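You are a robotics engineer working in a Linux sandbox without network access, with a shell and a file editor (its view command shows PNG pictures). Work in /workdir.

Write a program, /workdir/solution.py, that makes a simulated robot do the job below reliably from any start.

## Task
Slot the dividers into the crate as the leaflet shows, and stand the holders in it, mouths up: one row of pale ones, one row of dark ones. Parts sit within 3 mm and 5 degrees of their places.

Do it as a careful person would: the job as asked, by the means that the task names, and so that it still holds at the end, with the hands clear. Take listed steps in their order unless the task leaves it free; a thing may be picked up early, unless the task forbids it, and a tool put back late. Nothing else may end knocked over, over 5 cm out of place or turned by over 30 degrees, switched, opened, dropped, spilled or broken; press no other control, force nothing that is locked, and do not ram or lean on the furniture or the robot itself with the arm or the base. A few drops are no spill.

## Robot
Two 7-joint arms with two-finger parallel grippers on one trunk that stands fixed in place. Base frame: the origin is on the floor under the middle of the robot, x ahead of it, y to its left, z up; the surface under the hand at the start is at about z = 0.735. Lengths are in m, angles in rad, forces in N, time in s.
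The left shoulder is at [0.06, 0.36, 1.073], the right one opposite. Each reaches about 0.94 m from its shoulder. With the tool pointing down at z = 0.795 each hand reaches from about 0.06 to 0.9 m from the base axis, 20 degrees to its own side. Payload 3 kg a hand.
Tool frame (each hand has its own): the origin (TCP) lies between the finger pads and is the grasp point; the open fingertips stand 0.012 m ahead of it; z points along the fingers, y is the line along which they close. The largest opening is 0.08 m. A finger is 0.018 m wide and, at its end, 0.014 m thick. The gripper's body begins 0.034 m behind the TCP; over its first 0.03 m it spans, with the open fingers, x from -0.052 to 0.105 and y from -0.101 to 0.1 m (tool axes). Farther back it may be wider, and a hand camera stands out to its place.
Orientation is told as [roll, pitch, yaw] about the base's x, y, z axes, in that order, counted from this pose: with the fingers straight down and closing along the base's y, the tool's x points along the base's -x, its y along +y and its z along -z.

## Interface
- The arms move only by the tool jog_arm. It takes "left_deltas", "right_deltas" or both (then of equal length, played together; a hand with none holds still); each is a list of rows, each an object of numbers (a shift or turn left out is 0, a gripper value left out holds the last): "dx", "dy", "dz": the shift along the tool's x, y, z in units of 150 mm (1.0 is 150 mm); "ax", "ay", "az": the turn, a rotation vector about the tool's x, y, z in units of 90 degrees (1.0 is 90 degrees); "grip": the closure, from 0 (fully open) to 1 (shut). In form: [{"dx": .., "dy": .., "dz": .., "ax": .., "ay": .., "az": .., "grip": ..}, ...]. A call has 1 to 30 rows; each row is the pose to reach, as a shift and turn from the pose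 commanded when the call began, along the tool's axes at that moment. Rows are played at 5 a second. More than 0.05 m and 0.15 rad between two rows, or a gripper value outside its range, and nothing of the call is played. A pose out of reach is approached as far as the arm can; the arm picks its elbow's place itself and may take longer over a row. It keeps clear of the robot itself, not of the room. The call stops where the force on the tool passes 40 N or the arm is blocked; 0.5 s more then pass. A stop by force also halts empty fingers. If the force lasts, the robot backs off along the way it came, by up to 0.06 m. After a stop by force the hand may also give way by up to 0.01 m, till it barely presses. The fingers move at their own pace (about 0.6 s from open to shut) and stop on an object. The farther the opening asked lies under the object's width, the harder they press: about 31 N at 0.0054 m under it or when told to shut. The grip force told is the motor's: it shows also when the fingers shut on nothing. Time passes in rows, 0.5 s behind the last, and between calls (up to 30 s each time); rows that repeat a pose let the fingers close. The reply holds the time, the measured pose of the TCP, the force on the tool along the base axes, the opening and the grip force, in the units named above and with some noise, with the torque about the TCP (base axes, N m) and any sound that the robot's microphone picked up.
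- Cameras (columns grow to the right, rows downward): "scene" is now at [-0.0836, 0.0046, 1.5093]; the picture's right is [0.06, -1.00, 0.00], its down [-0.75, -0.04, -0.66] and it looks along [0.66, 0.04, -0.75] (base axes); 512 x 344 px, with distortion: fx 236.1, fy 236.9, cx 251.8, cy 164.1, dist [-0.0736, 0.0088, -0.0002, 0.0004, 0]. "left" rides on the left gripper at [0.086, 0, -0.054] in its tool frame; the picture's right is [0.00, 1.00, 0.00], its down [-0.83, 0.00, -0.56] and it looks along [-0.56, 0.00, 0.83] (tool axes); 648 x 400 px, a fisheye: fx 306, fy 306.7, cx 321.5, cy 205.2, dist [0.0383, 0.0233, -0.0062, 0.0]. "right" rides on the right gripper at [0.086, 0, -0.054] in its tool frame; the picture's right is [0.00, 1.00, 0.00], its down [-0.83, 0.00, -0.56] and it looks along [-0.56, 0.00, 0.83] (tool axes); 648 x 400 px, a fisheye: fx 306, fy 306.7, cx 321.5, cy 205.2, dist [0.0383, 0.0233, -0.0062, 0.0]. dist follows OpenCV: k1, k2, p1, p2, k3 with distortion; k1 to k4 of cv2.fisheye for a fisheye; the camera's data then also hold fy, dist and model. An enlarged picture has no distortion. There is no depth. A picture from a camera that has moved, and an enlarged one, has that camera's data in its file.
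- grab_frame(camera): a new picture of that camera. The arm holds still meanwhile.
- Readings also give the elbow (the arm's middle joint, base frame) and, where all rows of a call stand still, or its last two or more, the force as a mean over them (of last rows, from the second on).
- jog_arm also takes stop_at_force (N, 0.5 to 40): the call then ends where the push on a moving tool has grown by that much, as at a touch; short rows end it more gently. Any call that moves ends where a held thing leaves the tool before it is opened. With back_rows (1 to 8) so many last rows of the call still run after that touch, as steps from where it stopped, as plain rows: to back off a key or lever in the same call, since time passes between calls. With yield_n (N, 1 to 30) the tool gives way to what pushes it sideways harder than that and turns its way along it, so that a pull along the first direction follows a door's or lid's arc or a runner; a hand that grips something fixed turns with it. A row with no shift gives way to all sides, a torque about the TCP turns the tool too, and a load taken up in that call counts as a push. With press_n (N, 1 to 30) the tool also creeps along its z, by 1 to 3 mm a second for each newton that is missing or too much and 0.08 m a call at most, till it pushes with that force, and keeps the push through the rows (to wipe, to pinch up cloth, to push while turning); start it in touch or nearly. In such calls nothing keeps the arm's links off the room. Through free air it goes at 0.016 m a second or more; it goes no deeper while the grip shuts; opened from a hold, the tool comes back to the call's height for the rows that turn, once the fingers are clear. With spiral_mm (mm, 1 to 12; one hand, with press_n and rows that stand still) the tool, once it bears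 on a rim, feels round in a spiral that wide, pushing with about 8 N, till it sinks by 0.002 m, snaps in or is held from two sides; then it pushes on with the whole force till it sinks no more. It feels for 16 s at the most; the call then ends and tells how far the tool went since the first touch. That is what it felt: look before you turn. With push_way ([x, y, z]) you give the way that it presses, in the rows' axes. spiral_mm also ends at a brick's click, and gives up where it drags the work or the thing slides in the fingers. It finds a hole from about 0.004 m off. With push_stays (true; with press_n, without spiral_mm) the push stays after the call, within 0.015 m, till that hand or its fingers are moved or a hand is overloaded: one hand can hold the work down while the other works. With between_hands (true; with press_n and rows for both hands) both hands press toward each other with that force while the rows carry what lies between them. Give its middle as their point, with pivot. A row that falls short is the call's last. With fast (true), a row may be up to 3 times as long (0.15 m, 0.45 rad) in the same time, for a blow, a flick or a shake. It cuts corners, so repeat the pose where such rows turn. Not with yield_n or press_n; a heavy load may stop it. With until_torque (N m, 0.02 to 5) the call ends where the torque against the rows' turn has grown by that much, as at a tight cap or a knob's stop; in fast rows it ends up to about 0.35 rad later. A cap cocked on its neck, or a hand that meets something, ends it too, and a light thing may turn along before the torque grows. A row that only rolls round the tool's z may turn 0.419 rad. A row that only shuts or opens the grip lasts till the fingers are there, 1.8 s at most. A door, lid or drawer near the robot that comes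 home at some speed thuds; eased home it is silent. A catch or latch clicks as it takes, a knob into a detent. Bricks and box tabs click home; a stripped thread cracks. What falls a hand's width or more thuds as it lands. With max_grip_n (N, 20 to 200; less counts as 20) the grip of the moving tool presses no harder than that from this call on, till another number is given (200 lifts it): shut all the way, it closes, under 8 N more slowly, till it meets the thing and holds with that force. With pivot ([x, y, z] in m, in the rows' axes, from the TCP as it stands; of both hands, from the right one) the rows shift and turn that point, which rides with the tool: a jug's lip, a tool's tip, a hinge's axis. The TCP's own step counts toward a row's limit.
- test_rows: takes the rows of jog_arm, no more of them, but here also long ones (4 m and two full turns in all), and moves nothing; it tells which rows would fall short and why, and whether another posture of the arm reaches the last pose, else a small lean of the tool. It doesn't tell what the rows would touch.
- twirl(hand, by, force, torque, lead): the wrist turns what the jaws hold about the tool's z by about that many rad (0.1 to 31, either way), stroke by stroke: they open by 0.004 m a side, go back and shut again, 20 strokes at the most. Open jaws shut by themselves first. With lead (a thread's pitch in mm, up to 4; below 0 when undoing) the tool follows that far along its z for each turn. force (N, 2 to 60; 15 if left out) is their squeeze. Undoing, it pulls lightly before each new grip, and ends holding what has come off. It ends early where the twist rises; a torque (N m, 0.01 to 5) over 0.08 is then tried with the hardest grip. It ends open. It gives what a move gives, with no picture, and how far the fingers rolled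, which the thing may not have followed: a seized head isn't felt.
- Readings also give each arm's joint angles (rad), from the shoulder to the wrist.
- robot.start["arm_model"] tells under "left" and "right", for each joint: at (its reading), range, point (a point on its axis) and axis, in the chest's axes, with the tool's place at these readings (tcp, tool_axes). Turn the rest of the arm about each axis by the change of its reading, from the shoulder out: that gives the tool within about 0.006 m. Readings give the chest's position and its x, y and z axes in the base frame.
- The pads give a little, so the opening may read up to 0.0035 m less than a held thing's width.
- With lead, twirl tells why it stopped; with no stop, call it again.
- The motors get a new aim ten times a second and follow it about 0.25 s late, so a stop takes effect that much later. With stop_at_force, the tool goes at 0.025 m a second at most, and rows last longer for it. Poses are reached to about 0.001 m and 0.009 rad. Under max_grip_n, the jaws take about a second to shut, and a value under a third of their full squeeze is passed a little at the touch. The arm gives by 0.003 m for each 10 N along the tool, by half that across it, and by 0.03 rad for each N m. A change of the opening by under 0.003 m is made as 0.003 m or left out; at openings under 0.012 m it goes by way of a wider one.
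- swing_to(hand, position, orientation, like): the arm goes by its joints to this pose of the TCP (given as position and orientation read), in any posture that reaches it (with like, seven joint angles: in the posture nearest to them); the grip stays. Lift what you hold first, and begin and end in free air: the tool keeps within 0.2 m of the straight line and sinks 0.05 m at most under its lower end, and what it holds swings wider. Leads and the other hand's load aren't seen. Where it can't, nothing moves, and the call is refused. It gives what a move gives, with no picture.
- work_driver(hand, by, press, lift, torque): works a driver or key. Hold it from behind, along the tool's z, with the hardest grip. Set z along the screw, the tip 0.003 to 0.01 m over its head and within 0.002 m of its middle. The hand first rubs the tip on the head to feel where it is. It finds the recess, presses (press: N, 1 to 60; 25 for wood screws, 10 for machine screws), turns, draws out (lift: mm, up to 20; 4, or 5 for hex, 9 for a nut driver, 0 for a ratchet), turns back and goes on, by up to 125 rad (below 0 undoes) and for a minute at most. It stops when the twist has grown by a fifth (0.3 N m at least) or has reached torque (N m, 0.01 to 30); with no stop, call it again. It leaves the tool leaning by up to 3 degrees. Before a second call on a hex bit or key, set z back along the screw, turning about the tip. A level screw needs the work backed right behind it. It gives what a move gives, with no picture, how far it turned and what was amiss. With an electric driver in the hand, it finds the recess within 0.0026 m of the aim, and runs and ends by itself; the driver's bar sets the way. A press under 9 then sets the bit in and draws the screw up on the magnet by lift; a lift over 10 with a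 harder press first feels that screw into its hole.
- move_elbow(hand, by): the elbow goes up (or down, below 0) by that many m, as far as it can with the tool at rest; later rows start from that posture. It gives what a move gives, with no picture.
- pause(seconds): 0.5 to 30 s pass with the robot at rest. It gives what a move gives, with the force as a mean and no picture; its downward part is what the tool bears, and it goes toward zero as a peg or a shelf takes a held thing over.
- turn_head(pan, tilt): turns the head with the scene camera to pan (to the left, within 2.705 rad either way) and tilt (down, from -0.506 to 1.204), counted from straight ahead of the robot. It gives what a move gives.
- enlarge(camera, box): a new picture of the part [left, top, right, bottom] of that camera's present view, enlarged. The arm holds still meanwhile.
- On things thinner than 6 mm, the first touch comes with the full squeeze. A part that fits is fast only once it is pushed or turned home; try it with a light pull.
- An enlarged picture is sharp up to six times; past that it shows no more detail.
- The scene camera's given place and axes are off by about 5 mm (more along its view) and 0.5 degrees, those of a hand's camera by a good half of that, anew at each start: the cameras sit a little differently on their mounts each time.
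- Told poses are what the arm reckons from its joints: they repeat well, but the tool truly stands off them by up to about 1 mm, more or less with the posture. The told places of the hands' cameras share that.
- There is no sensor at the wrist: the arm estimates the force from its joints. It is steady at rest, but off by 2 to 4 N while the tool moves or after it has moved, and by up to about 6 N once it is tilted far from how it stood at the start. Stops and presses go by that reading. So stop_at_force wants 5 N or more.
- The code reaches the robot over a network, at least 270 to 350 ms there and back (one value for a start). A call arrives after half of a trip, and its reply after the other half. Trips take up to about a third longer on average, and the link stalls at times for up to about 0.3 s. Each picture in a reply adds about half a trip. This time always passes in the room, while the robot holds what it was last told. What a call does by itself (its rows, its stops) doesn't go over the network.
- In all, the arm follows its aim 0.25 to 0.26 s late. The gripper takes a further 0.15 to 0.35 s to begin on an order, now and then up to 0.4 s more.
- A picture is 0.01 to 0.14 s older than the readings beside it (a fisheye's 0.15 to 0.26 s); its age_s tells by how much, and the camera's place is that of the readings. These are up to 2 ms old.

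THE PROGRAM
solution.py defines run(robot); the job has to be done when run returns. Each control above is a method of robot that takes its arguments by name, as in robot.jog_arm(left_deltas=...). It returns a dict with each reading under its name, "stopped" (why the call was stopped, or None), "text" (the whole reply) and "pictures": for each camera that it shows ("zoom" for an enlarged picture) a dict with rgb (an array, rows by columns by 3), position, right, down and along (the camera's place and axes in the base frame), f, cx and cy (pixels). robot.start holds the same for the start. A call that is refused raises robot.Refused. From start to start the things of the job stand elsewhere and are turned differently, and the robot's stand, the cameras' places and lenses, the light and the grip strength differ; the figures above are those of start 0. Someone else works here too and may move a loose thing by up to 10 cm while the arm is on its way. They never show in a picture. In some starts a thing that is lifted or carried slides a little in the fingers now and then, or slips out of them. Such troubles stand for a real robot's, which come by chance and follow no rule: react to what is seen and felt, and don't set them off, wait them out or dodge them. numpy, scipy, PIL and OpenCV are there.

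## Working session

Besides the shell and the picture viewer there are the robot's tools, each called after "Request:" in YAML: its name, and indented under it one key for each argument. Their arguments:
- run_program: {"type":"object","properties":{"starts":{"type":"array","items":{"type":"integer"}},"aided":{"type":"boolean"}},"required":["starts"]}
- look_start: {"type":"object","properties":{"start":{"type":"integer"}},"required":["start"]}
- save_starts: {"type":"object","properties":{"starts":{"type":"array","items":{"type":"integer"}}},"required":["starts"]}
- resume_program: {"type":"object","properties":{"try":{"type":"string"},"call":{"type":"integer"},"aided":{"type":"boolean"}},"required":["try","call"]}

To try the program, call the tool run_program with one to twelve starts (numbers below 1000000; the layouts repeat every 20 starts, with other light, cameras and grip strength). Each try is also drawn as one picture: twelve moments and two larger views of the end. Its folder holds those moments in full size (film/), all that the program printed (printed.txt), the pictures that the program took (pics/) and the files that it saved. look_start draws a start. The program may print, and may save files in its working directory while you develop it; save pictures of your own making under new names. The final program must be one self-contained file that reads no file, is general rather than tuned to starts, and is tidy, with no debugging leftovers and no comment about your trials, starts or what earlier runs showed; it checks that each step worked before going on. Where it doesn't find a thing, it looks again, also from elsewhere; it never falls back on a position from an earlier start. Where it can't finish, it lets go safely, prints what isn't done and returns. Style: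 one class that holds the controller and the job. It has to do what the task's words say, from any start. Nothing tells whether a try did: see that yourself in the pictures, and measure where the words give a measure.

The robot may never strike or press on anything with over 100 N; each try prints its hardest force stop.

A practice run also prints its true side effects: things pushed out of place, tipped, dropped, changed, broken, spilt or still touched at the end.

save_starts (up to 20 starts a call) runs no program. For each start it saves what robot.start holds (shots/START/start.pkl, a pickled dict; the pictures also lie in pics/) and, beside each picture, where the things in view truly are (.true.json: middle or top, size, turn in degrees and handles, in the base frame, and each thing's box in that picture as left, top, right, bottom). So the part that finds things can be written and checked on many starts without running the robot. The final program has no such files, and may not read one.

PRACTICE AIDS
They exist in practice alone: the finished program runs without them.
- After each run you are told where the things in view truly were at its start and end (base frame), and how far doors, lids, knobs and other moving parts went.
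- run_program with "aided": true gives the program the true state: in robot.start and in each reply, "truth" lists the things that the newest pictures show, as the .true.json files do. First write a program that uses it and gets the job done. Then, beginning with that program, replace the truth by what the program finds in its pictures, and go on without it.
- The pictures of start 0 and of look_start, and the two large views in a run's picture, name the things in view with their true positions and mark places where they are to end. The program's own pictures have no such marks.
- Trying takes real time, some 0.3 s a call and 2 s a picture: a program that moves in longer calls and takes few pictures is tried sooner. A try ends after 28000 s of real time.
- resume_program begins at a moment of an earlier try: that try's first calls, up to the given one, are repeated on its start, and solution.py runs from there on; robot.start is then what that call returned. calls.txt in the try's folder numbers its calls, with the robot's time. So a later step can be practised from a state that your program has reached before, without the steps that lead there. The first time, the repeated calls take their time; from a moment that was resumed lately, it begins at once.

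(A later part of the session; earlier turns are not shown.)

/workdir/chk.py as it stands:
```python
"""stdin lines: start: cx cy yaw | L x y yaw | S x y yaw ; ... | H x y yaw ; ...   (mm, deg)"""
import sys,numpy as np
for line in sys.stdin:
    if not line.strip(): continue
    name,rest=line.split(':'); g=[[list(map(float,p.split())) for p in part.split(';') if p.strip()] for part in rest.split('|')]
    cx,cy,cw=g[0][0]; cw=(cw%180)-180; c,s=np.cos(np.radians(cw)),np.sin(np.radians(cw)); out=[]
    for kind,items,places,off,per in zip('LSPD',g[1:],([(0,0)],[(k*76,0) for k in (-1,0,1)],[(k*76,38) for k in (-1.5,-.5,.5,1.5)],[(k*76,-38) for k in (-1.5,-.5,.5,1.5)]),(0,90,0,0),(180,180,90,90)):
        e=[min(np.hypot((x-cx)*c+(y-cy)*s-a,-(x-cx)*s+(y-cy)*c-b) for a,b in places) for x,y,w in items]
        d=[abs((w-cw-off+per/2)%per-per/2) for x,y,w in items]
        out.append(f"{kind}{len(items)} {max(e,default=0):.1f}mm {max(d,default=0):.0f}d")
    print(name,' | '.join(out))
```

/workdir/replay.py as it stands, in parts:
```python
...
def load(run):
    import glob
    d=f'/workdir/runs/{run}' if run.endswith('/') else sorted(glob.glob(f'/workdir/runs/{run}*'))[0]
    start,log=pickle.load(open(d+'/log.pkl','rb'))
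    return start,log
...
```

Request:
run_program:
  starts: [76,77,78,79,80,81,82,83,84,85,86,87]

```text
start 76: the program ran to its end; ended at 740 s after 411 calls; force stops 0; side effects: none; picture: runs/030_start76/film.png
truly, at the start (base frame, m): carrying crate middle [0.512, 0.061, 0.77], turned -90.0 degrees; long divider middle [0.385, 0.05, 0.772], turned -90.0 degrees; short divider middle [0.59, -0.2, 0.772], turned 0.0 degrees; short divider middle [0.59, -0.255, 0.772], turned 0.0 degrees; short divider middle [0.59, -0.31, 0.772], turned 0.0 degrees; bare holder middle [0.419, 0.308, 0.794], turned -163.0 degrees; bare holder middle [0.517, 0.501, 0.794], turned -71.0 degrees; bare holder middle [0.736, 0.274, 0.794], turned 101.0 degrees; bare holder middle [0.442, -0.396, 0.794], turned 170.0 degrees; stained holder middle [0.397, 0.477, 0.794], turned 57.0 degrees; stained holder middle [0.561, 0.308, 0.794], turned 47.0 degrees; stained holder middle [0.679, 0.401, 0.794], turned -97.0 degrees; stained holder middle [0.442, -0.285, 0.794], turned 71.0 degrees; leaflet middle [0.843, -0.038, 0.868], turned -81.0 degrees
truly, at the end (base frame, m): carrying crate middle [0.512, 0.061, 0.77], turned -90.0 degrees; long divider middle [0.512, 0.061, 0.772], turned -90.0 degrees; short divider middle [0.512, -0.015, 0.772], turned 0.0 degrees; short divider middle [0.512, 0.061, 0.772], turned 180.0 degrees; short divider middle [0.512, 0.137, 0.772], turned -180.0 degrees; bare holder middle [0.552, 0.176, 0.802], turned 90.0 degrees; bare holder middle [0.55, 0.099, 0.802], turned 179.0 degrees; bare holder middle [0.55, 0.023, 0.802], turned 89.0 degrees; bare holder middle [0.55, -0.053, 0.802], turned 180.0 degrees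; stained holder middle [0.474, 0.099, 0.802], turned -90.0 degrees; stained holder middle [0.474, 0.176, 0.802], turned 180.0 degrees; stained holder middle [0.474, 0.024, 0.802], turned -90.0 degrees; stained holder middle [0.474, -0.054, 0.802], turned 90.0 degrees
Done: the dividers and both rows of holders are in the crate.

start 77: the program ran to its end; ended at 796 s after 443 calls; force stops 0; side effects: none; picture: runs/030_start77/film.png
truly, at the start (base frame, m): carrying crate middle [0.693, 0.022, 0.77], turned -82.0 degrees; long divider middle [0.485, 0.05, 0.772], turned -90.0 degrees; short divider middle [0.69, -0.2, 0.772], turned 0.0 degrees; short divider middle [0.69, -0.255, 0.772], turned 0.0 degrees; short divider middle [0.69, -0.31, 0.772], turned 0.0 degrees; bare holder middle [0.49, 0.308, 0.794], turned -76.0 degrees; bare holder middle [0.586, 0.412, 0.794], turned -81.0 degrees; bare holder middle [0.656, 0.523, 0.794], turned -112.0 degrees; bare holder middle [0.522, -0.334, 0.794], turned -155.0 degrees; stained holder middle [0.481, 0.435, 0.794], turned 33.0 degrees; stained holder middle [0.68, 0.3, 0.794], turned -48.0 degrees; stained holder middle [0.843, 0.419, 0.794], turned -92.0 degrees; stained holder middle [0.519, -0.236, 0.794], turned -93.0 degrees
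truly, at the end (base frame, m): carrying crate middle [0.693, 0.022, 0.77], turned -82.0 degrees; long divider middle [0.693, 0.022, 0.772], turned -82.0 degrees; short divider middle [0.693, 0.022, 0.772], turned 8.0 degrees; short divider middle [0.683, 0.097, 0.772], turned -172.0 degrees; bare holder middle [0.716, 0.141, 0.802], turned -82.0 degrees; bare holder middle [0.726, 0.065, 0.802], turned -172.0 degrees; bare holder middle [0.736, -0.01, 0.802], turned -172.0 degrees; bare holder middle [0.748, -0.085, 0.802], turned -172.0 degrees; stained holder middle [0.651, 0.054, 0.802], turned 8.0 degrees; stained holder middle [0.64, 0.131, 0.802], turned -82.0 degrees; stained holder middle [0.661, -0.02, 0.802], turned -82.0 degrees; stained holder middle [0.672, -0.096, 0.802], turned -82.0 degrees
Done: the dividers and both rows of holders are in the crate.

start 78: the program ran to its end; ended at 738 s after 401 calls; force stops 0; side effects: none; picture: runs/030_start78/film.png
truly, at the start (base frame, m): carrying crate middle [0.51, 0.105, 0.77], turned -86.0 degrees; long divider middle [0.385, 0.15, 0.772], turned -90.0 degrees; short divider middle [0.59, -0.1, 0.772], turned 0.0 degrees; short divider middle [0.59, -0.155, 0.772], turned 0.0 degrees; short divider middle [0.59, -0.21, 0.772], turned 0.0 degrees; bare holder middle [0.417, 0.414, 0.794], turned 2.0 degrees; bare holder middle [0.499, 0.563, 0.794], turned -59.0 degrees; bare holder middle [0.697, 0.332, 0.794], turned 169.0 degrees; bare holder middle [0.382, -0.173, 0.794], turned 82.0 degrees; stained holder middle [0.383, 0.595, 0.794], turned 169.0 degrees; stained holder middle [0.519, 0.432, 0.794], turned -74.0 degrees; stained holder middle [0.655, 0.477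, 0.794], turned -64.0 degrees; stained holder middle [0.638, -0.319, 0.794], turned 177.0 degrees; leaflet middle [0.888, 0.134, 0.868], turned -85.0 degrees; marker pen middle [0.89, -0.29, 0.744], turned -65.0 degrees
truly, at the end (base frame, m): carrying crate middle [0.51, 0.105, 0.77], turned -87.0 degrees; long divider middle [0.511, 0.105, 0.772], turned -87.0 degrees; short divider middle [0.515, 0.03, 0.772], turned 4.0 degrees; short divider middle [0.506, 0.181, 0.772], turned 4.0 degrees; bare holder middle [0.541, 0.222, 0.802], turned 3.0 degrees; bare holder middle [0.55, 0.069, 0.802], turned -87.0 degrees; bare holder middle [0.547, 0.146, 0.802], turned -176.0 degrees; bare holder middle [0.556, -0.005, 0.802], turned 94.0 degrees; stained holder middle [0.47, 0.14, 0.802], turned 93.0 degrees; stained holder middle [0.465, 0.215, 0.802], turned 4.0 degrees; stained holder middle [0.476, 0.067, 0.802], turned -86.0 degrees; stained holder middle [0.481, -0.012, 0.802], turned -176.0 degrees
Done: the dividers and both rows of holders are in the crate.

start 79: the program ran to its end; ended at 770 s after 423 calls; force stops 0; side effects: none; picture: runs/030_start79/film.png
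truly, at the start (base frame, m): carrying crate middle [0.48, 0.051, 0.77], turned -88.0 degrees; long divider middle [0.335, 0.05, 0.772], turned -90.0 degrees; short divider middle [0.54, -0.2, 0.772], turned 0.0 degrees; short divider middle [0.54, -0.255, 0.772], turned 0.0 degrees; short divider middle [0.54, -0.31, 0.772], turned 0.0 degrees; bare holder middle [0.417, 0.303, 0.794], turned 143.0 degrees; bare holder middle [0.479, 0.438, 0.794], turned -156.0 degrees; bare holder middle [0.627, 0.279, 0.794], turned 91.0 degrees; bare holder middle [0.37, -0.4, 0.794], turned -30.0 degrees; stained holder middle [0.367, 0.507, 0.794], turned 102.0 degrees; stained holder middle [0.645, 0.11, 0.794], turned 99.0 degrees; stained holder middle [0.591, 0.439, 0.794], turned -164.0 degrees; stained holder middle [0.544, -0.42, 0.794], turned 19.0 degrees; marker pen middle [0.84, -0.39, 0.744], turned -65.0 degrees; leaflet middle [0.827, 0.109, 0.868], turned -98.0 degrees; work gloves middle [0.852, 0.498, 0.748], turned -78.0 degrees
truly, at the end (base frame, m): carrying crate middle [0.48, 0.052, 0.77], turned -88.0 degrees; long divider middle [0.48, 0.052, 0.772], turned -88.0 degrees; short divider middle [0.482, -0.024, 0.772], turned 2.0 degrees; short divider middle [0.479, 0.052, 0.772], turned 2.0 degrees; short divider middle [0.478, 0.128, 0.772], turned -178.0 degrees; bare holder middle [0.514, 0.168, 0.802], turned 92.0 degrees; bare holder middle [0.52, 0.015, 0.802], turned -179.0 degrees; bare holder middle [0.518, 0.091, 0.802], turned 92.0 degrees; bare holder middle [0.522, -0.062, 0.802], turned 92.0 degrees; stained holder middle [0.441, 0.09, 0.802], turned 2.0 degrees; stained holder middle [0.439, 0.166, 0.802], turned 2.0 degrees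; stained holder middle [0.443, 0.014, 0.802], turned -178.0 degrees; stained holder middle [0.444, -0.062, 0.802], turned 2.0 degrees
Done: the dividers and both rows of holders are in the crate.

start 80: the program ran to its end; ended at 749 s after 416 calls; force stops 0; side effects: none; picture: runs/030_start80/film.png
truly, at the start (base frame, m): carrying crate middle [0.64, -0.001, 0.77], turned 110.0 degrees; long divider middle [0.435, 0.0, 0.772], turned -90.0 degrees; short divider middle [0.64, -0.25, 0.772], turned 0.0 degrees; short divider middle [0.64, -0.305, 0.772], turned 0.0 degrees; short divider middle [0.64, -0.36, 0.772], turned 0.0 degrees; bare holder middle [0.427, 0.214, 0.794], turned 177.0 degrees; bare holder middle [0.556, 0.38, 0.794], turned -85.0 degrees; bare holder middle [0.668, 0.295, 0.794], turned -74.0 degrees; bare holder middle [0.482, -0.383, 0.794], turned 92.0 degrees; stained holder middle [0.45, 0.396, 0.794], turned -169.0 degrees; stained holder middle [0.545, 0.258, 0.794], turned 15.0 degrees; stained holder middle [0.801, 0.391, 0.794], turned -6.0 degrees; stained holder middle [0.504, -0.289, 0.794], turned -84.0 degrees
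truly, at the end (base frame, m): carrying crate middle [0.64, -0.001, 0.77], turned 110.0 degrees; long divider middle [0.641, -0.001, 0.772], turned -70.0 degrees; short divider middle [0.641, 0.0, 0.772], turned -160.0 degrees; short divider middle [0.614, 0.07, 0.772], turned -160.0 degrees; bare holder middle [0.636, 0.12, 0.802], turned -159.0 degrees; bare holder middle [0.69, -0.024, 0.802], turned -159.0 degrees; bare holder middle [0.663, 0.048, 0.802], turned -69.0 degrees; bare holder middle [0.716, -0.095, 0.802], turned 111.0 degrees; stained holder middle [0.591, 0.022, 0.802], turned 110.0 degrees; stained holder middle [0.564, 0.094, 0.802], turned 20.0 degrees; stained holder middle [0.619, -0.05, 0.802], turned 21.0 degrees; stained holder middle [0.645, -0.122, 0.802], turned -69.0 degrees
Done: the dividers and both rows of holders are in the crate.

start 81: the program ran to its end; ended at 869 s after 446 calls; force stops 0; side effects: none; picture: runs/030_start81/film.png
truly, at the start (base frame, m): carrying crate middle [0.534, 0.105, 0.77], turned -78.0 degrees; long divider middle [0.385, 0.1, 0.772], turned -90.0 degrees; short divider middle [0.59, -0.15, 0.772], turned 0.0 degrees; short divider middle [0.59, -0.205, 0.772], turned 0.0 degrees; short divider middle [0.59, -0.26, 0.772], turned 0.0 degrees; bare holder middle [0.382, 0.415, 0.794], turned -55.0 degrees; bare holder middle [0.591, 0.5, 0.794], turned -144.0 degrees; bare holder middle [0.684, 0.37, 0.794], turned -87.0 degrees; bare holder middle [0.643, -0.358, 0.794], turned 32.0 degrees; stained holder middle [0.387, 0.573, 0.794], turned 71.0 degrees; stained holder middle [0.558, 0.39, 0.794], turned -71.0 degrees; stained holder middle [0.714, 0.473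, 0.794], turned 28.0 degrees; stained holder middle [0.385, -0.22, 0.794], turned -137.0 degrees; leaflet middle [0.857, 0.082, 0.868], turned -106.0 degrees
truly, at the end (base frame, m): carrying crate middle [0.534, 0.105, 0.77], turned -78.0 degrees; long divider middle [0.534, 0.105, 0.772], turned -78.0 degrees; short divider middle [0.55, 0.031, 0.772], turned 12.0 degrees; short divider middle [0.534, 0.105, 0.772], turned 12.0 degrees; short divider middle [0.519, 0.179, 0.772], turned 12.0 degrees; bare holder middle [0.549, 0.225, 0.802], turned -168.0 degrees; bare holder middle [0.563, 0.15, 0.802], turned -168.0 degrees; bare holder middle [0.58, 0.076, 0.802], turned -168.0 degrees; bare holder middle [0.596, 0.0, 0.802], turned -168.0 degrees; stained holder middle [0.488, 0.135, 0.802], turned 12.0 degrees; stained holder middle [0.473, 0.209, 0.802], turned -78.0 degrees; stained holder middle [0.505, 0.061, 0.802], turned 12.0 degrees; stained holder middle [0.522, -0.015, 0.802], turned -78.0 degrees
Done: the dividers and both rows of holders are in the crate.

start 82: the program ran to its end; ended at 716 s after 381 calls; force stops 0; side effects: none; picture: runs/030_start82/film.png
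truly, at the start (base frame, m): carrying crate middle [0.537, -0.025, 0.77], turned -97.0 degrees; long divider middle [0.385, 0.0, 0.772], turned -90.0 degrees; short divider middle [0.59, -0.25, 0.772], turned 0.0 degrees; short divider middle [0.59, -0.305, 0.772], turned 0.0 degrees; short divider middle [0.59, -0.36, 0.772], turned 0.0 degrees; bare holder middle [0.4, 0.257, 0.794], turned 28.0 degrees; bare holder middle [0.504, 0.406, 0.794], turned -14.0 degrees; bare holder middle [0.621, 0.355, 0.794], turned -107.0 degrees; bare holder middle [0.437, -0.394, 0.794], turned 26.0 degrees; stained holder middle [0.393, 0.376, 0.794], turned 15.0 degrees; stained holder middle [0.611, 0.224, 0.794], turned -60.0 degrees; stained holder middle [0.726, 0.391, 0.794], turned -22.0 degrees; stained holder middle [0.427, -0.279, 0.794], turned -14.0 degrees; leaflet middle [0.79, 0.033, 0.868], turned -92.0 degrees
truly, at the end (base frame, m): carrying crate middle [0.537, -0.025, 0.77], turned -97.0 degrees; long divider middle [0.537, -0.025, 0.772], turned -97.0 degrees; short divider middle [0.528, -0.1, 0.772], turned 173.0 degrees; short divider middle [0.537, -0.025, 0.772], turned 173.0 degrees; short divider middle [0.546, 0.051, 0.772], turned -7.0 degrees; bare holder middle [0.589, 0.083, 0.802], turned 83.0 degrees; bare holder middle [0.578, 0.008, 0.802], turned -7.0 degrees; bare holder middle [0.569, -0.067, 0.802], turned -97.0 degrees; bare holder middle [0.562, -0.144, 0.802], turned 83.0 degrees; stained holder middle [0.504, 0.018, 0.802], turned -97.0 degrees; stained holder middle [0.512, 0.093, 0.802], turned -97.0 degrees; stained holder middle [0.495, -0.057, 0.802], turned -7.0 degrees; stained holder middle [0.485, -0.134, 0.802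], turned 83.0 degrees
Done: the dividers and both rows of holders are in the crate.

start 83: the program ran to its end; ended at 687 s after 372 calls; force stops 0; side effects: none; picture: runs/030_start83/film.png
truly, at the start (base frame, m): carrying crate middle [0.646, 0.077, 0.77], turned -78.0 degrees; long divider middle [0.435, 0.1, 0.772], turned -90.0 degrees; short divider middle [0.64, -0.15, 0.772], turned 0.0 degrees; short divider middle [0.64, -0.205, 0.772], turned 0.0 degrees; short divider middle [0.64, -0.26, 0.772], turned 0.0 degrees; bare holder middle [0.568, 0.329, 0.794], turned -168.0 degrees; bare holder middle [0.589, 0.484, 0.794], turned 74.0 degrees; bare holder middle [0.67, 0.333, 0.794], turned 12.0 degrees; bare holder middle [0.459, -0.345, 0.794], turned -157.0 degrees; stained holder middle [0.455, 0.581, 0.794], turned -78.0 degrees; stained holder middle [0.435, 0.43, 0.794], turned -32.0 degrees; stained holder middle [0.724, 0.499, 0.794], turned 163.0 degrees; stained holder middle [0.456, -0.157, 0.794], turned 95.0 degrees
truly, at the end (base frame, m): carrying crate middle [0.646, 0.077, 0.77], turned -78.0 degrees; long divider middle [0.647, 0.078, 0.772], turned -78.0 degrees; short divider middle [0.647, 0.078, 0.772], turned 12.0 degrees; short divider middle [0.631, 0.152, 0.772], turned 12.0 degrees; bare holder middle [0.661, 0.197, 0.802], turned -168.0 degrees; bare holder middle [0.692, 0.048, 0.802], turned 12.0 degrees; bare holder middle [0.675, 0.123, 0.802], turned 12.0 degrees; bare holder middle [0.707, -0.025, 0.802], turned -77.0 degrees; stained holder middle [0.602, 0.108, 0.802], turned -78.0 degrees; stained holder middle [0.587, 0.181, 0.802], turned -78.0 degrees; stained holder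 middle [0.618, 0.033, 0.802], turned -168.0 degrees; stained holder middle [0.634, -0.042, 0.802], turned 102.0 degrees
Done: the dividers and both rows of holders are in the crate.

start 84: the program ran to its end; ended at 916 s after 474 calls; force stops 0; side effects: none; picture: runs/030_start84/film.png
truly, at the start (base frame, m): carrying crate middle [0.601, 0.077, 0.77], turned -75.0 degrees; long divider middle [0.385, 0.1, 0.772], turned -90.0 degrees; short divider middle [0.59, -0.15, 0.772], turned 0.0 degrees; short divider middle [0.59, -0.205, 0.772], turned 0.0 degrees; short divider middle [0.59, -0.26, 0.772], turned 0.0 degrees; bare holder middle [0.429, 0.374, 0.794], turned -12.0 degrees; bare holder middle [0.568, 0.56, 0.794], turned -97.0 degrees; bare holder middle [0.736, 0.359, 0.794], turned -71.0 degrees; bare holder middle [0.428, -0.227, 0.794], turned -14.0 degrees; stained holder middle [0.453, 0.566, 0.794], turned 108.0 degrees; stained holder middle [0.628, 0.341, 0.794], turned -165.0 degrees; stained holder middle [0.731, 0.476, 0.794], turned 34.0 degrees; stained holder middle [0.404, -0.111, 0.794], turned -2.0 degrees; leaflet middle [0.872, 0.007, 0.868], turned -93.0 degrees
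truly, at the end (base frame, m): carrying crate middle [0.601, 0.077, 0.77], turned -75.0 degrees; long divider middle [0.602, 0.077, 0.772], turned -75.0 degrees; short divider middle [0.602, 0.077, 0.772], turned -165.0 degrees; short divider middle [0.582, 0.151, 0.772], turned -165.0 degrees; bare holder middle [0.608, 0.198, 0.802], turned -75.0 degrees; bare holder middle [0.63, 0.125, 0.802], turned -165.0 degrees; bare holder middle [0.648, 0.051, 0.802], turned -165.0 degrees; bare holder middle [0.669, -0.023, 0.802], turned 15.0 degrees; stained holder middle [0.554, 0.105, 0.802], turned 106.0 degrees; stained holder middle [0.536, 0.177, 0.802], turned -165.0 degrees; stained holder middle [0.575, 0.031, 0.802], turned 16.0 degrees; stained holder middle [0.595, -0.043, 0.802], turned 15.0 degrees
Done: the dividers and both rows of holders are in the crate.

start 85: the program ran to its end; ended at 738 s after 400 calls; force stops 0; side effects: none; picture: runs/030_start85/film.png
truly, at the start (base frame, m): carrying crate middle [0.525, -0.098, 0.77], turned -91.0 degrees; long divider middle [0.335, -0.1, 0.772], turned -90.0 degrees; short divider middle [0.54, -0.35, 0.772], turned 0.0 degrees; short divider middle [0.54, -0.405, 0.772], turned 0.0 degrees; short divider middle [0.54, -0.46, 0.772], turned 0.0 degrees; bare holder middle [0.364, 0.204, 0.794], turned 99.0 degrees; bare holder middle [0.554, 0.256, 0.794], turned 66.0 degrees; bare holder middle [0.579, 0.141, 0.794], turned -172.0 degrees; bare holder middle [0.421, -0.541, 0.794], turned -168.0 degrees; stained holder middle [0.357, 0.361, 0.794], turned -78.0 degrees; stained holder middle [0.466, 0.138, 0.794], turned -80.0 degrees; stained holder middle [0.693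, 0.283, 0.794], turned -65.0 degrees; stained holder middle [0.374, -0.356, 0.794], turned 99.0 degrees; work gloves middle [0.852, 0.348, 0.748], turned -78.0 degrees; leaflet middle [0.821, -0.065, 0.868], turned -83.0 degrees
truly, at the end (base frame, m): carrying crate middle [0.525, -0.098, 0.77], turned -91.0 degrees; long divider middle [0.525, -0.098, 0.772], turned -91.0 degrees; short divider middle [0.525, -0.098, 0.772], turned 179.0 degrees; short divider middle [0.526, -0.022, 0.772], turned 179.0 degrees; bare holder middle [0.567, 0.016, 0.802], turned -1.0 degrees; bare holder middle [0.564, -0.061, 0.802], turned 89.0 degrees; bare holder middle [0.562, -0.137, 0.802], turned -91.0 degrees; bare holder middle [0.561, -0.212, 0.802], turned -91.0 degrees; stained holder middle [0.489, -0.059, 0.802], turned 179.0 degrees; stained holder middle [0.489, 0.018, 0.802], turned -1.0 degrees; stained holder middle [0.486, -0.134, 0.802], turned -91.0 degrees; stained holder middle [0.485, -0.211, 0.802], turned -1.0 degrees
Done: the dividers and both rows of holders are in the crate.

start 86: the program ran to its end; ended at 839 s after 464 calls; force stops 0; side effects: none; picture: runs/030_start86/film.png
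truly, at the start (base frame, m): carrying crate middle [0.49, 0.068, 0.77], turned -80.0 degrees; long divider middle [0.335, 0.1, 0.772], turned -90.0 degrees; short divider middle [0.54, -0.15, 0.772], turned 0.0 degrees; short divider middle [0.54, -0.205, 0.772], turned 0.0 degrees; short divider middle [0.54, -0.26, 0.772], turned 0.0 degrees; bare holder middle [0.765, 0.326, 0.794], turned -126.0 degrees; bare holder middle [0.577, 0.448, 0.794], turned -85.0 degrees; bare holder middle [0.538, 0.321, 0.794], turned -40.0 degrees; bare holder middle [0.394, -0.254, 0.794], turned -25.0 degrees; stained holder middle [0.347, 0.482, 0.794], turned -15.0 degrees; stained holder middle [0.405, 0.351, 0.794], turned -104.0 degrees; stained holder middle [0.585, 0.588, 0.794], turned -34.0 degrees; stained holder middle [0.699, -0.322, 0.794], turned -55.0 degrees; leaflet middle [0.798, 0.038, 0.868], turned -85.0 degrees; marker pen middle [0.84, -0.34, 0.744], turned -65.0 degrees
truly, at the end (base frame, m): carrying crate middle [0.49, 0.068, 0.77], turned -80.0 degrees; long divider middle [0.49, 0.068, 0.772], turned -80.0 degrees; short divider middle [0.49, 0.069, 0.772], turned 10.0 degrees; short divider middle [0.477, 0.144, 0.772], turned -170.0 degrees; bare holder middle [0.535, 0.04, 0.802], turned -80.0 degrees; bare holder middle [0.52, 0.114, 0.802], turned -80.0 degrees; bare holder middle [0.508, 0.189, 0.802], turned -80.0 degrees; bare holder middle [0.547, -0.037, 0.802], turned -79.0 degrees; stained holder middle [0.446, 0.101, 0.802], turned -169.0 degrees; stained holder middle [0.432, 0.176, 0.802], turned -170.0 degrees; stained holder middle [0.46, 0.026, 0.802], turned -79.0 degrees; stained holder middle [0.474, -0.05, 0.802],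 turned -80.0 degrees
Done: the dividers and both rows of holders are in the crate.

start 87: the program ran to its end; ended at 731 s after 398 calls; force stops 0; side effects: none; picture: runs/030_start87/film.png
truly, at the start (base frame, m): carrying crate middle [0.6, 0.068, 0.77], turned -82.0 degrees; long divider middle [0.435, 0.1, 0.772], turned -90.0 degrees; short divider middle [0.64, -0.15, 0.772], turned 0.0 degrees; short divider middle [0.64, -0.205, 0.772], turned 0.0 degrees; short divider middle [0.64, -0.26, 0.772], turned 0.0 degrees; bare holder middle [0.495, 0.346, 0.794], turned -31.0 degrees; bare holder middle [0.645, 0.585, 0.794], turned 121.0 degrees; bare holder middle [0.619, 0.322, 0.794], turned -89.0 degrees; bare holder middle [0.6, -0.34, 0.794], turned 160.0 degrees; stained holder middle [0.5, 0.558, 0.794], turned -66.0 degrees; stained holder middle [0.479, 0.455, 0.794], turned -1.0 degrees; stained holder middle [0.782, 0.525, 0.794], turned -7.0 degrees; stained holder middle [0.496, -0.173, 0.794], turned -8.0 degrees; leaflet middle [0.866, 0.091, 0.868], turned -87.0 degrees
truly, at the end (base frame, m): carrying crate middle [0.601, 0.068, 0.77], turned -82.0 degrees; long divider middle [0.601, 0.069, 0.772], turned -82.0 degrees; short divider middle [0.601, 0.069, 0.772], turned -172.0 degrees; short divider middle [0.591, 0.144, 0.772], turned -172.0 degrees; bare holder middle [0.634, 0.111, 0.802], turned 7.0 degrees; bare holder middle [0.644, 0.037, 0.802], turned 97.0 degrees; bare holder middle [0.623, 0.187, 0.802], turned -83.0 degrees; bare holder middle [0.656, -0.039, 0.802], turned -173.0 degrees; stained holder middle [0.559, 0.101, 0.802], turned -82.0 degrees; stained holder middle [0.548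, 0.177, 0.802], turned 8.0 degrees; stained holder middle [0.569, 0.026, 0.802], turned 8.0 degrees; stained holder middle [0.58, -0.05, 0.802], turned 8.0 degrees
Done: the dividers and both rows of holders are in the crate.
```

```bash
cd /workdir && python3 chk.py <<'EOF'
76: 512 61 -90 | 512 61 -90 | 512 -15 0; 512 61 180; 512 137 -180 | 552 176 90; 550 99 179; 550 23 89; 550 -53 180 | 474 99 -90; 474 176 180; 474 24 -90; 474 -54 90
77: 693 22 -82 | 693 22 -82 | 693 22 8; 683 97 -172 | 716 141 -82; 726 65 -172; 736 -10 -172; 748 -85 -172 | 651 54 8; 640 131 -82; 661 -20 -82; 672 -96 -82
78: 510 105 -87 | 511 105 -87 | 515 30 4; 506 181 4 | 541 222 3; 550 69 -87; 547 146 -176; 556 -5 94 | 470 140 93; 465 215 4; 476 67 -86; 481 -12 -176
79: 480 52 -88 | 480 52 -88 | 482 -24 2; 479 52 2; 478 128 -178 | 514 168 92; 520 15 -179; 518 91 92; 522 -62 92 | 441 90 2; 439 166 2; 443 14 -178; 444 -62 2
80: 640 -1 110 | 641 -1 -70 | 641 0 -160; 614 70 -160 | 636 120 -159; 690 -24 -159; 663 48 -69; 716 -95 111 | 591 22 110; 564 94 20; 619 -50 21; 645 -122 -69
81: 534 105 -78 | 534 105 -78 | 550 31 12; 534 105 12; 519 179 12 | 549 225 -168; 563 150 -168; 580 76 -168; 596 0 -168 | 488 135 12; 473 209 -78; 505 61 12; 522 -15 -78
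82: 537 -25 -97 | 537 -25 -97 | 528 -100 173; 537 -25 173; 546 51 -7 | 589 83 83; 578 8 -7; 569 -67 -97; 562 -144 83 | 504 18 -97; 512 93 -97; 495 -57 -7; 485 -134 83
83: 646 77 -78 | 647 78 -78 | 647 78 12; 631 152 12 | 661 197 -168; 692 48 12; 675 123 12; 707 -25 -77 | 602 108 -78; 587 181 -78; 618 33 -168; 634 -42 102
84: 601 77 -75 | 602 77 -75 | 602 77 -165; 582 151 -165 | 608 198 -75; 630 125 -165; 648 51 -165; 669 -23 15 | 554 105 106; 536 177 -165; 575 31 16; 595 -43 15
85: 525 -98 -91 | 525 -98 -91 | 525 -98 179; 526 -22 179 | 567 16 -1; 564 -61 89; 562 -137 -91; 561 -212 -91 | 489 -59 179; 489 18 -1; 486 -134 -91; 485 -211 -1
86: 490 68 -80 | 490 68 -80 | 490 69 10; 477 144 -170 | 535 40 -80; 520 114 -80; 508 189 -80; 547 -37 -79 | 446 101 -169; 432 176 -170; 460 26 -79; 474 -50 -80
87: 601 68 -82 | 601 69 -82 | 601 69 -172; 591 144 -172 | 634 111 7; 644 37 97; 623 187 -83; 656 -39 -173 | 559 101 -82; 548 177 8; 569 26 8; 580 -50 8
EOF
cmp solution.py runs/030_start76/solution.py && echo same; ls runs/030_start81 runs/030_start81/pics | head -14; ls runs/030_start81/pics | tail -6; head -3 runs/030_start81/calls.txt; cat runs/030_start81/printed.txt
for s in 76 77 78 79 80 81 82 83 84 85 86 87; do echo $s $(awk '{print $4}' runs/030_start$s/calls.txt | sort | uniq -c | tr '\n' ' '); done
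```

```text
76 L1 0.0mm 0d | S3 0.0mm 0d | P4 2.2mm 1d | D4 1.0mm 0d
77 L1 0.0mm 0d | S2 0.6mm 0d | P4 1.6mm 0d | D4 1.5mm 0d
78 L1 1.0mm 0d | S2 1.4mm 1d | P4 2.8mm 1d | D4 3.2mm 1d
79 L1 0.0mm 0d | S3 1.0mm 0d | P4 1.4mm 1d | D4 2.4mm 0d
80 L1 1.0mm 0d | S2 1.4mm 0d | P4 1.3mm 1d | D4 1.9mm 1d
81 L1 0.0mm 0d | S3 0.9mm 0d | P4 1.8mm 0d | D4 1.6mm 0d
82 L1 0.0mm 0d | S3 0.6mm 0d | P4 1.7mm 0d | D4 1.2mm 0d
83 L1 1.4mm 0d | S2 1.4mm 0d | P4 1.6mm 1d | D4 2.0mm 0d
84 L1 1.0mm 0d | S2 1.0mm 0d | P4 2.6mm 0d | D4 1.2mm 1d
85 L1 0.0mm 0d | S2 0.3mm 0d | P4 2.1mm 0d | D4 1.4mm 0d
86 L1 0.0mm 0d | S2 1.2mm 0d | P4 3.0mm 1d | D4 2.5mm 1d
87 L1 1.0mm 0d | S2 1.0mm 0d | P4 1.6mm 1d | D4 1.5mm 0d
same
runs/030_start81:
calls.txt
film
film.png
pics
printed.txt
solution.py

runs/030_start81/pics:
000_left.json
000_left.png
000_right.json
000_right.png
000_scene.json
484_left.json
484_left.png
486_left.json
486_left.png
488_left.json
488_left.png
1 2.6 s jog_arm
2 6.7 s jog_arm
3 7.0 s enlarge
Done: the dividers and both rows of holders are in the crate.
76 126 enlarge 94 grab_frame 174 jog_arm 17 test_rows
77 141 enlarge 101 grab_frame 186 jog_arm 1 swing_to 14 test_rows
78 124 enlarge 93 grab_frame 171 jog_arm 13 test_rows
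79 124 enlarge 97 grab_frame 187 jog_arm 1 move_elbow 14 test_rows
80 130 enlarge 96 grab_frame 176 jog_arm 1 swing_to 13 test_rows
81 131 enlarge 100 grab_frame 199 jog_arm 16 test_rows
82 112 enlarge 87 grab_frame 163 jog_arm 1 move_elbow 18 test_rows
83 112 enlarge 87 grab_frame 159 jog_arm 1 move_elbow 1 swing_to 12 test_rows
84 137 enlarge 105 grab_frame 215 jog_arm 1 swing_to 16 test_rows
85 120 enlarge 91 grab_frame 169 jog_arm 1 swing_to 19 test_rows
86 149 enlarge 105 grab_frame 195 jog_arm 1 move_elbow 14 test_rows
87 124 enlarge 93 grab_frame 168 jog_arm 1 move_elbow 12 test_rows
```

```bash
cd /workdir && python3 - <<'EOF'
import pickle,glob,json
st,log=pickle.load(open('runs/028_start14/log.pkl','rb'))
t=[r['truth'] for n,a,r in log if 'truth' in r][-1]
for x in t[:4]: print({k:v for k,v in x.items() if k!='box'})
print(sorted(glob.glob('shots/*'))[:30])
f=glob.glob('shots/18/pics/*scene*.true.json')+glob.glob('shots/6/pics/*scene*.true.json')
for g in f: print(g, json.load(open(g))[0] if isinstance(json.load(open(g)),list) else str(json.load(open(g)))[:400])
EOF
for r in 029_start66 025_start58 022_start46; do grep "\] crate" runs/$r/printed.txt | tail -2 | cut -c1-120; grep "check" runs/$r/printed.txt | tail -8 | sed -E 's/ e\[[^]]*\]//' | cut -c1-140; done
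```

```text
{'name': 'carrying crate', 'centre': [0.572, 0.11, 0.77], 'size': [0.35, 0.17, 0.07], 'yaw': -102.0, 'tilt': 0, 'foot_top_z': [0.735, 0.805]}
{'name': 'long divider', 'centre': [0.571, 0.11, 0.772], 'size': [0.305, 0.006, 0.058], 'yaw': -102.0, 'tilt': 0, 'foot_top_z': [0.743, 0.801]}
{'name': 'short divider', 'centre': [0.555, 0.036, 0.772], 'size': [0.153, 0.006, 0.058], 'yaw': -12.0, 'tilt': 0, 'foot_top_z': [0.743, 0.801]}
{'name': 'short divider', 'centre': [0.587, 0.185, 0.772], 'size': [0.153, 0.006, 0.058], 'yaw': 168.0, 'tilt': 0, 'foot_top_z': [0.743, 0.801]}
['shots/0', 'shots/1', 'shots/10', 'shots/11', 'shots/12', 'shots/13', 'shots/14', 'shots/15', 'shots/16', 'shots/17', 'shots/18', 'shots/19', 'shots/2', 'shots/3', 'shots/4', 'shots/5', 'shots/6', 'shots/7', 'shots/8', 'shots/9']
shots/18/pics/000_scene.true.json {'time_s': 0.0, 'things': [{'name': 'carrying crate', 'centre': [0.51, 0.105, 0.77], 'size': [0.35, 0.17, 0.07], 'yaw': -86.0, 'tilt': 0, 'foot_top_z': [0.735, 0.805], 'box': [219, 138, 316, 196]}, {'name': 'long divider', 'centre': [0.385, 0.15, 0.772], 'size': [0.305, 0.006, 0.058], 'yaw': -90.0, 'tilt': 0, 'foot_top_z': [0.743, 0.801], 'box': [206, 176, 292, 204]}, {'name': 'short divider', 'ce
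shots/6/pics/000_scene.true.json {'time_s': 0.0, 'things': [{'name': 'carrying crate', 'centre': [0.49, 0.068, 0.77], 'size': [0.35, 0.17, 0.07], 'yaw': -80.0, 'tilt': 0, 'foot_top_z': [0.735, 0.805], 'box': [205, 143, 307, 195]}, {'name': 'long divider', 'centre': [0.335, 0.1, 0.772], 'size': [0.305, 0.006, 0.058], 'yaw': -90.0, 'tilt': 0, 'foot_top_z': [0.743, 0.801], 'box': [193, 193, 288, 215]}, {'name': 'short divider', 'cen
[403 707s] crate crate(0.489,0.068,0.770 y-79.8 l0.0 s0.46) 0.8301 m[-0.3, -0.4, 0.4, -0.4, -1.3, 3.0]
[407 718s] crate crate(0.489,0.069,0.770 y-79.7 l0.0 s0.46) 0.7914 m[-0.1, 0.2, 0.6, -0.0, -0.7, -0.3]
[407 718s] check pale(0.506,0.188,0.802 y-79.7 l0.0 s0.81) fit[s0.88 n344] m[-0.7, 0.5, 0.0, 0.0, 0.0, -0.1]
[407 718s] check pale(0.547,-0.037,0.802 y-79.7 l0.0 s0.84) fit[s0.81 n377] m[-0.3, 0.4, 0.0, 0.0, 0.0, 6.2]
[407 718s] check pale(0.520,0.113,0.802 y-79.7 l0.0 s0.74) fit[s0.86 n369] m[-0.3, 0.2, 0.0, 0.0, 0.0, 5.4]
[407 718s] check dark(0.459,0.025,0.802 y-79.7 l0.0 s0.76) fit[s0.77 n357] m[0.3, 0.9, 0.0, 0.0, 0.0, 3.8]
[407 718s] check pale(0.533,0.038,0.802 y-79.7 l0.0 s0.73) fit[s0.87 n337] m[0.2, 0.4, 0.0, 0.0, 0.0, -5.7]
[407 718s] check dark(0.431,0.174,0.802 y-79.7 l0.0 s0.79) fit[s0.77 n314] m[-1.2, -0.5, 0.0, 0.0, 0.0, 0.1]
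[407 718s] check dark(0.472,-0.050,0.802 y-79.7 l0.0 s0.72) fit[s0.77 n380] m[0.1, 0.3, 0.0, 0.0, 0.0, 3.0]
[407 718s] check dark(0.445,0.099,0.802 y-79.7 l0.0 s0.68) fit[s0.75 n392] m[0.3, -0.6, 0.0, 0.0, 0.0, -0.2]
[385 672s] crate crate(0.510,0.105,0.770 y-86.3 l0.0 s0.42) 0.8399 m[-0.3, -0.3, -0.0, 0.0, 0.1, -3.1]
[389 682s] crate crate(0.510,0.105,0.770 y-86.5 l0.0 s0.42) 0.7068 m[0.3, 0.5, 0.2, 0.5, -0.1, 1.4]
[389 682s] check pale(0.546,0.145,0.802 y-86.4 l0.0 s0.76) fit[s0.84 n354] m[-0.5, 0.1, 0.0, 0.0, 0.0, -6.3]
[389 682s] check pale(0.555,-0.006,0.802 y-86.4 l0.0 s0.82) fit[s0.78 n371] m[0.4, -0.1, 0.0, 0.0, 0.0, -6.9]
[389 682s] check pale(0.551,0.069,0.802 y-86.4 l0.0 s0.80) fit[s0.85 n332] m[-0.6, 0.5, 0.0, 0.0, 0.0, -15.7]
[389 682s] check dark(0.475,0.065,0.802 y-86.4 l0.0 s0.74) fit[s0.74 n351] m[-0.9, 0.2, 0.0, 0.0, 0.0, 2.2]
[389 682s] check pale(0.541,0.221,0.802 y3.6 l0.0 s0.81) fit[s0.86 n338] m[0.6, 1.0, 0.0, 0.0, 0.0, -9.0]
[389 682s] check dark(0.465,0.216,0.802 y3.6 l0.0 s0.71) fit[s0.73 n329] m[-0.2, 0.3, 0.0, 0.0, 0.0, -2.3]
[389 682s] check dark(0.479,-0.011,0.802 y-86.4 l0.0 s0.70) fit[s0.72 n380] m[1.6, 1.0, 0.0, 0.0, 0.0, 4.5]
[389 682s] check dark(0.470,0.141,0.802 y-86.4 l0.0 s0.79) fit[s0.70 n374] m[-1.1, 0.0, 0.0, 0.0, 0.0, -1.3]
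[419 798s] crate crate(0.491,0.068,0.770 y-79.5 l0.0 s0.44) 0.8155 m[-0.1, 0.6, 0.1, -0.1, 0.4, -3.0]
[423 809s] crate crate(0.491,0.068,0.770 y-79.6 l0.0 s0.44) 0.6513 m[-0.4, -0.9, -0.2, 0.8, -0.2, -1.7]
[423 809s] check pale(0.508,0.187,0.802 y100.3 l0.0 s0.78) fit[s0.81 n363] m[-1.4, -0.1, 0.0, 0.0, 0.0, 1.9]
[423 809s] check pale(0.548,-0.037,0.802 y10.3 l0.0 s0.83) fit[s0.85 n336] m[-0.5, 0.6, 0.0, 0.0, 0.0, 10.2]
[423 809s] check dark(0.460,0.024,0.802 y-79.7 l0.0 s0.77) fit[s0.77 n373] m[-1.0, 0.9, 0.0, 0.0, 0.0, 1.3]
[423 809s] check pale(0.521,0.113,0.802 y-79.7 l0.0 s0.73) fit[s0.84 n331] m[-0.6, 0.2, 0.0, 0.0, 0.0, 3.5]
[423 809s] check pale(0.535,0.038,0.802 y100.3 l0.0 s0.73) fit[s0.81 n353] m[-1.2, -0.3, 0.0, 0.0, 0.0, -1.7]
[423 809s] check dark(0.433,0.174,0.802 y-79.7 l0.0 s0.75) fit[s0.75 n373] m[-0.3, 0.5, 0.0, 0.0, 0.0, 0.6]
[423 809s] check dark(0.473,-0.050,0.802 y-79.7 l0.0 s0.72) fit[s0.74 n331] m[1.0, 0.9, 0.0, 0.0, 0.0, 5.2]
[423 809s] check dark(0.446,0.099,0.802 y-79.7 l0.0 s0.68) fit[s0.75 n350] m[-1.1, 0.1, 0.0, 0.0, 0.0, 0.1]
```

```bash
cd /workdir && python3 chk.py <<'EOF'
78: 510.4 105.2 -86.5 | 511 105 -87 | 515 30 4; 506 181 4 | 541 222 3; 550 69 -87; 547 146 -176; 556 -5 94 | 470 140 93; 465 215 4; 476 67 -86; 481 -12 -176
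86: 490 68.4 -79.65 | 490 68 -80 | 490 69 10; 477 144 -170 | 535 40 -80; 520 114 -80; 508 189 -80; 547 -37 -79 | 446 101 -169; 432 176 -170; 460 26 -79; 474 -50 -80
EOF
python3 - <<'EOF'
from PIL import Image
import glob
ims=[]
for s in range(76,88):
    fs=sorted(glob.glob(f'/workdir/runs/030_start{s}/pics/*_left.png')+glob.glob(f'/workdir/runs/030_start{s}/pics/*_right.png'),key=lambda f:int(f.split('/')[-1].split('_')[0]))
    im=Image.open(fs[-1]).convert('RGB').crop((110,30,540,330)); ims.append(im)
W,H=ims[0].size
m=Image.new('RGB',(4*W,3*H))
for k,im in enumerate(ims): m.paste(im,(k%4*W,k//4*H))
m.save('/workdir/tmp/m.png')
EOF
```

```text
78 L1 0.6mm 0d | S2 0.7mm 0d | P4 1.5mm 0d | D4 2.4mm 0d
86 L1 0.4mm 0d | S2 1.1mm 0d | P4 2.3mm 1d | D4 2.3mm 1d
```

View /workdir/tmp/m.png

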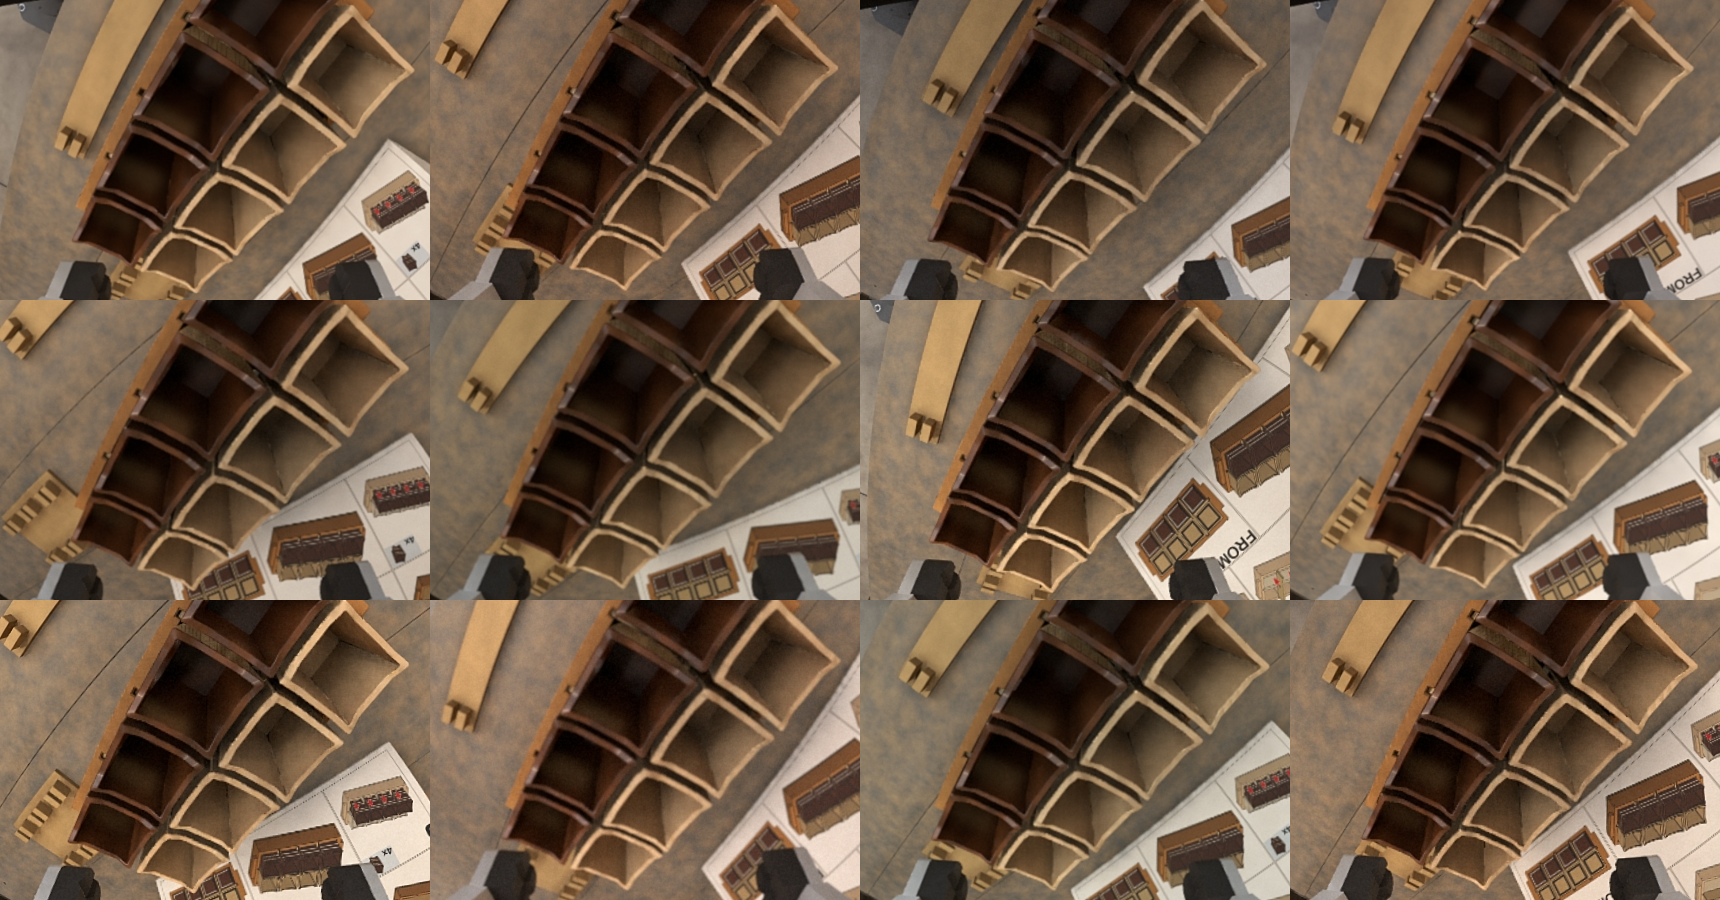

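```bash
cd /workdir && cat > t49.py <<'EOF'
import re,glob,sys,json
from PIL import Image
ims=[]
for s in range(76,88):
    d=f'/workdir/runs/030_start{s}'
    L=[l.split() for l in open(d+'/calls.txt')]
    code=''.join({'jog_arm':'j','grab_frame':'g','enlarge':'e','test_rows':'t'}.get(l[3],'j') for l in L)
    around=[(m.start()+1,L[m.start()][1]) for m in re.finditer('e{6}',code)]
    insp=[m.end() for m in re.finditer('gj+gj+g(?=j*t)',code) if m.end()>60]
    print(s,'look_around',around[2:],'inspect',insp, 'extra', {' '.join(l[4:]) for l in L if len(l)>4})
    k=insp[0]; npics=sum({'g':1,'e':1}.get(c,0) for c in code[:k])
    fs=sorted([f for f in glob.glob(d+'/pics/*.png') if '/000_' not in f],key=lambda f:int(f.split('/')[-1].split('_')[0]))
    ims.append(Image.open(fs[npics-1]).convert('RGB').crop((110,30,540,330)))
W,H=ims[0].size
m=Image.new('RGB',(4*W,3*H))
for k,im in enumerate(ims): m.paste(im,(k%4*W,k//4*H))
m.save('/workdir/tmp/m.png')
EOF
python3 t49.py
```

```text
76 look_around [(371, '667.8')] inspect [179] extra set()
77 look_around [(48, '126.5'), (373, '675.9')] inspect [197] extra set()
78 look_around [(259, '486.2')] inspect [171] extra set()
79 look_around [] inspect [199] extra set()
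80 look_around [(319, '580.7')] inspect [181] extra set()
81 look_around [(50, '129.9'), (250, '465.5')] inspect [187] extra set()
82 look_around [] inspect [179] extra set()
83 look_around [] inspect [159] extra set()
84 look_around [(261, '478.9'), (359, '648.8')] inspect [169] extra set()
85 look_around [] inspect [178] extra set()
86 look_around [(119, '244.7'), (242, '451.4')] inspect [203] extra set()
87 look_around [] inspect [182] extra set()
```

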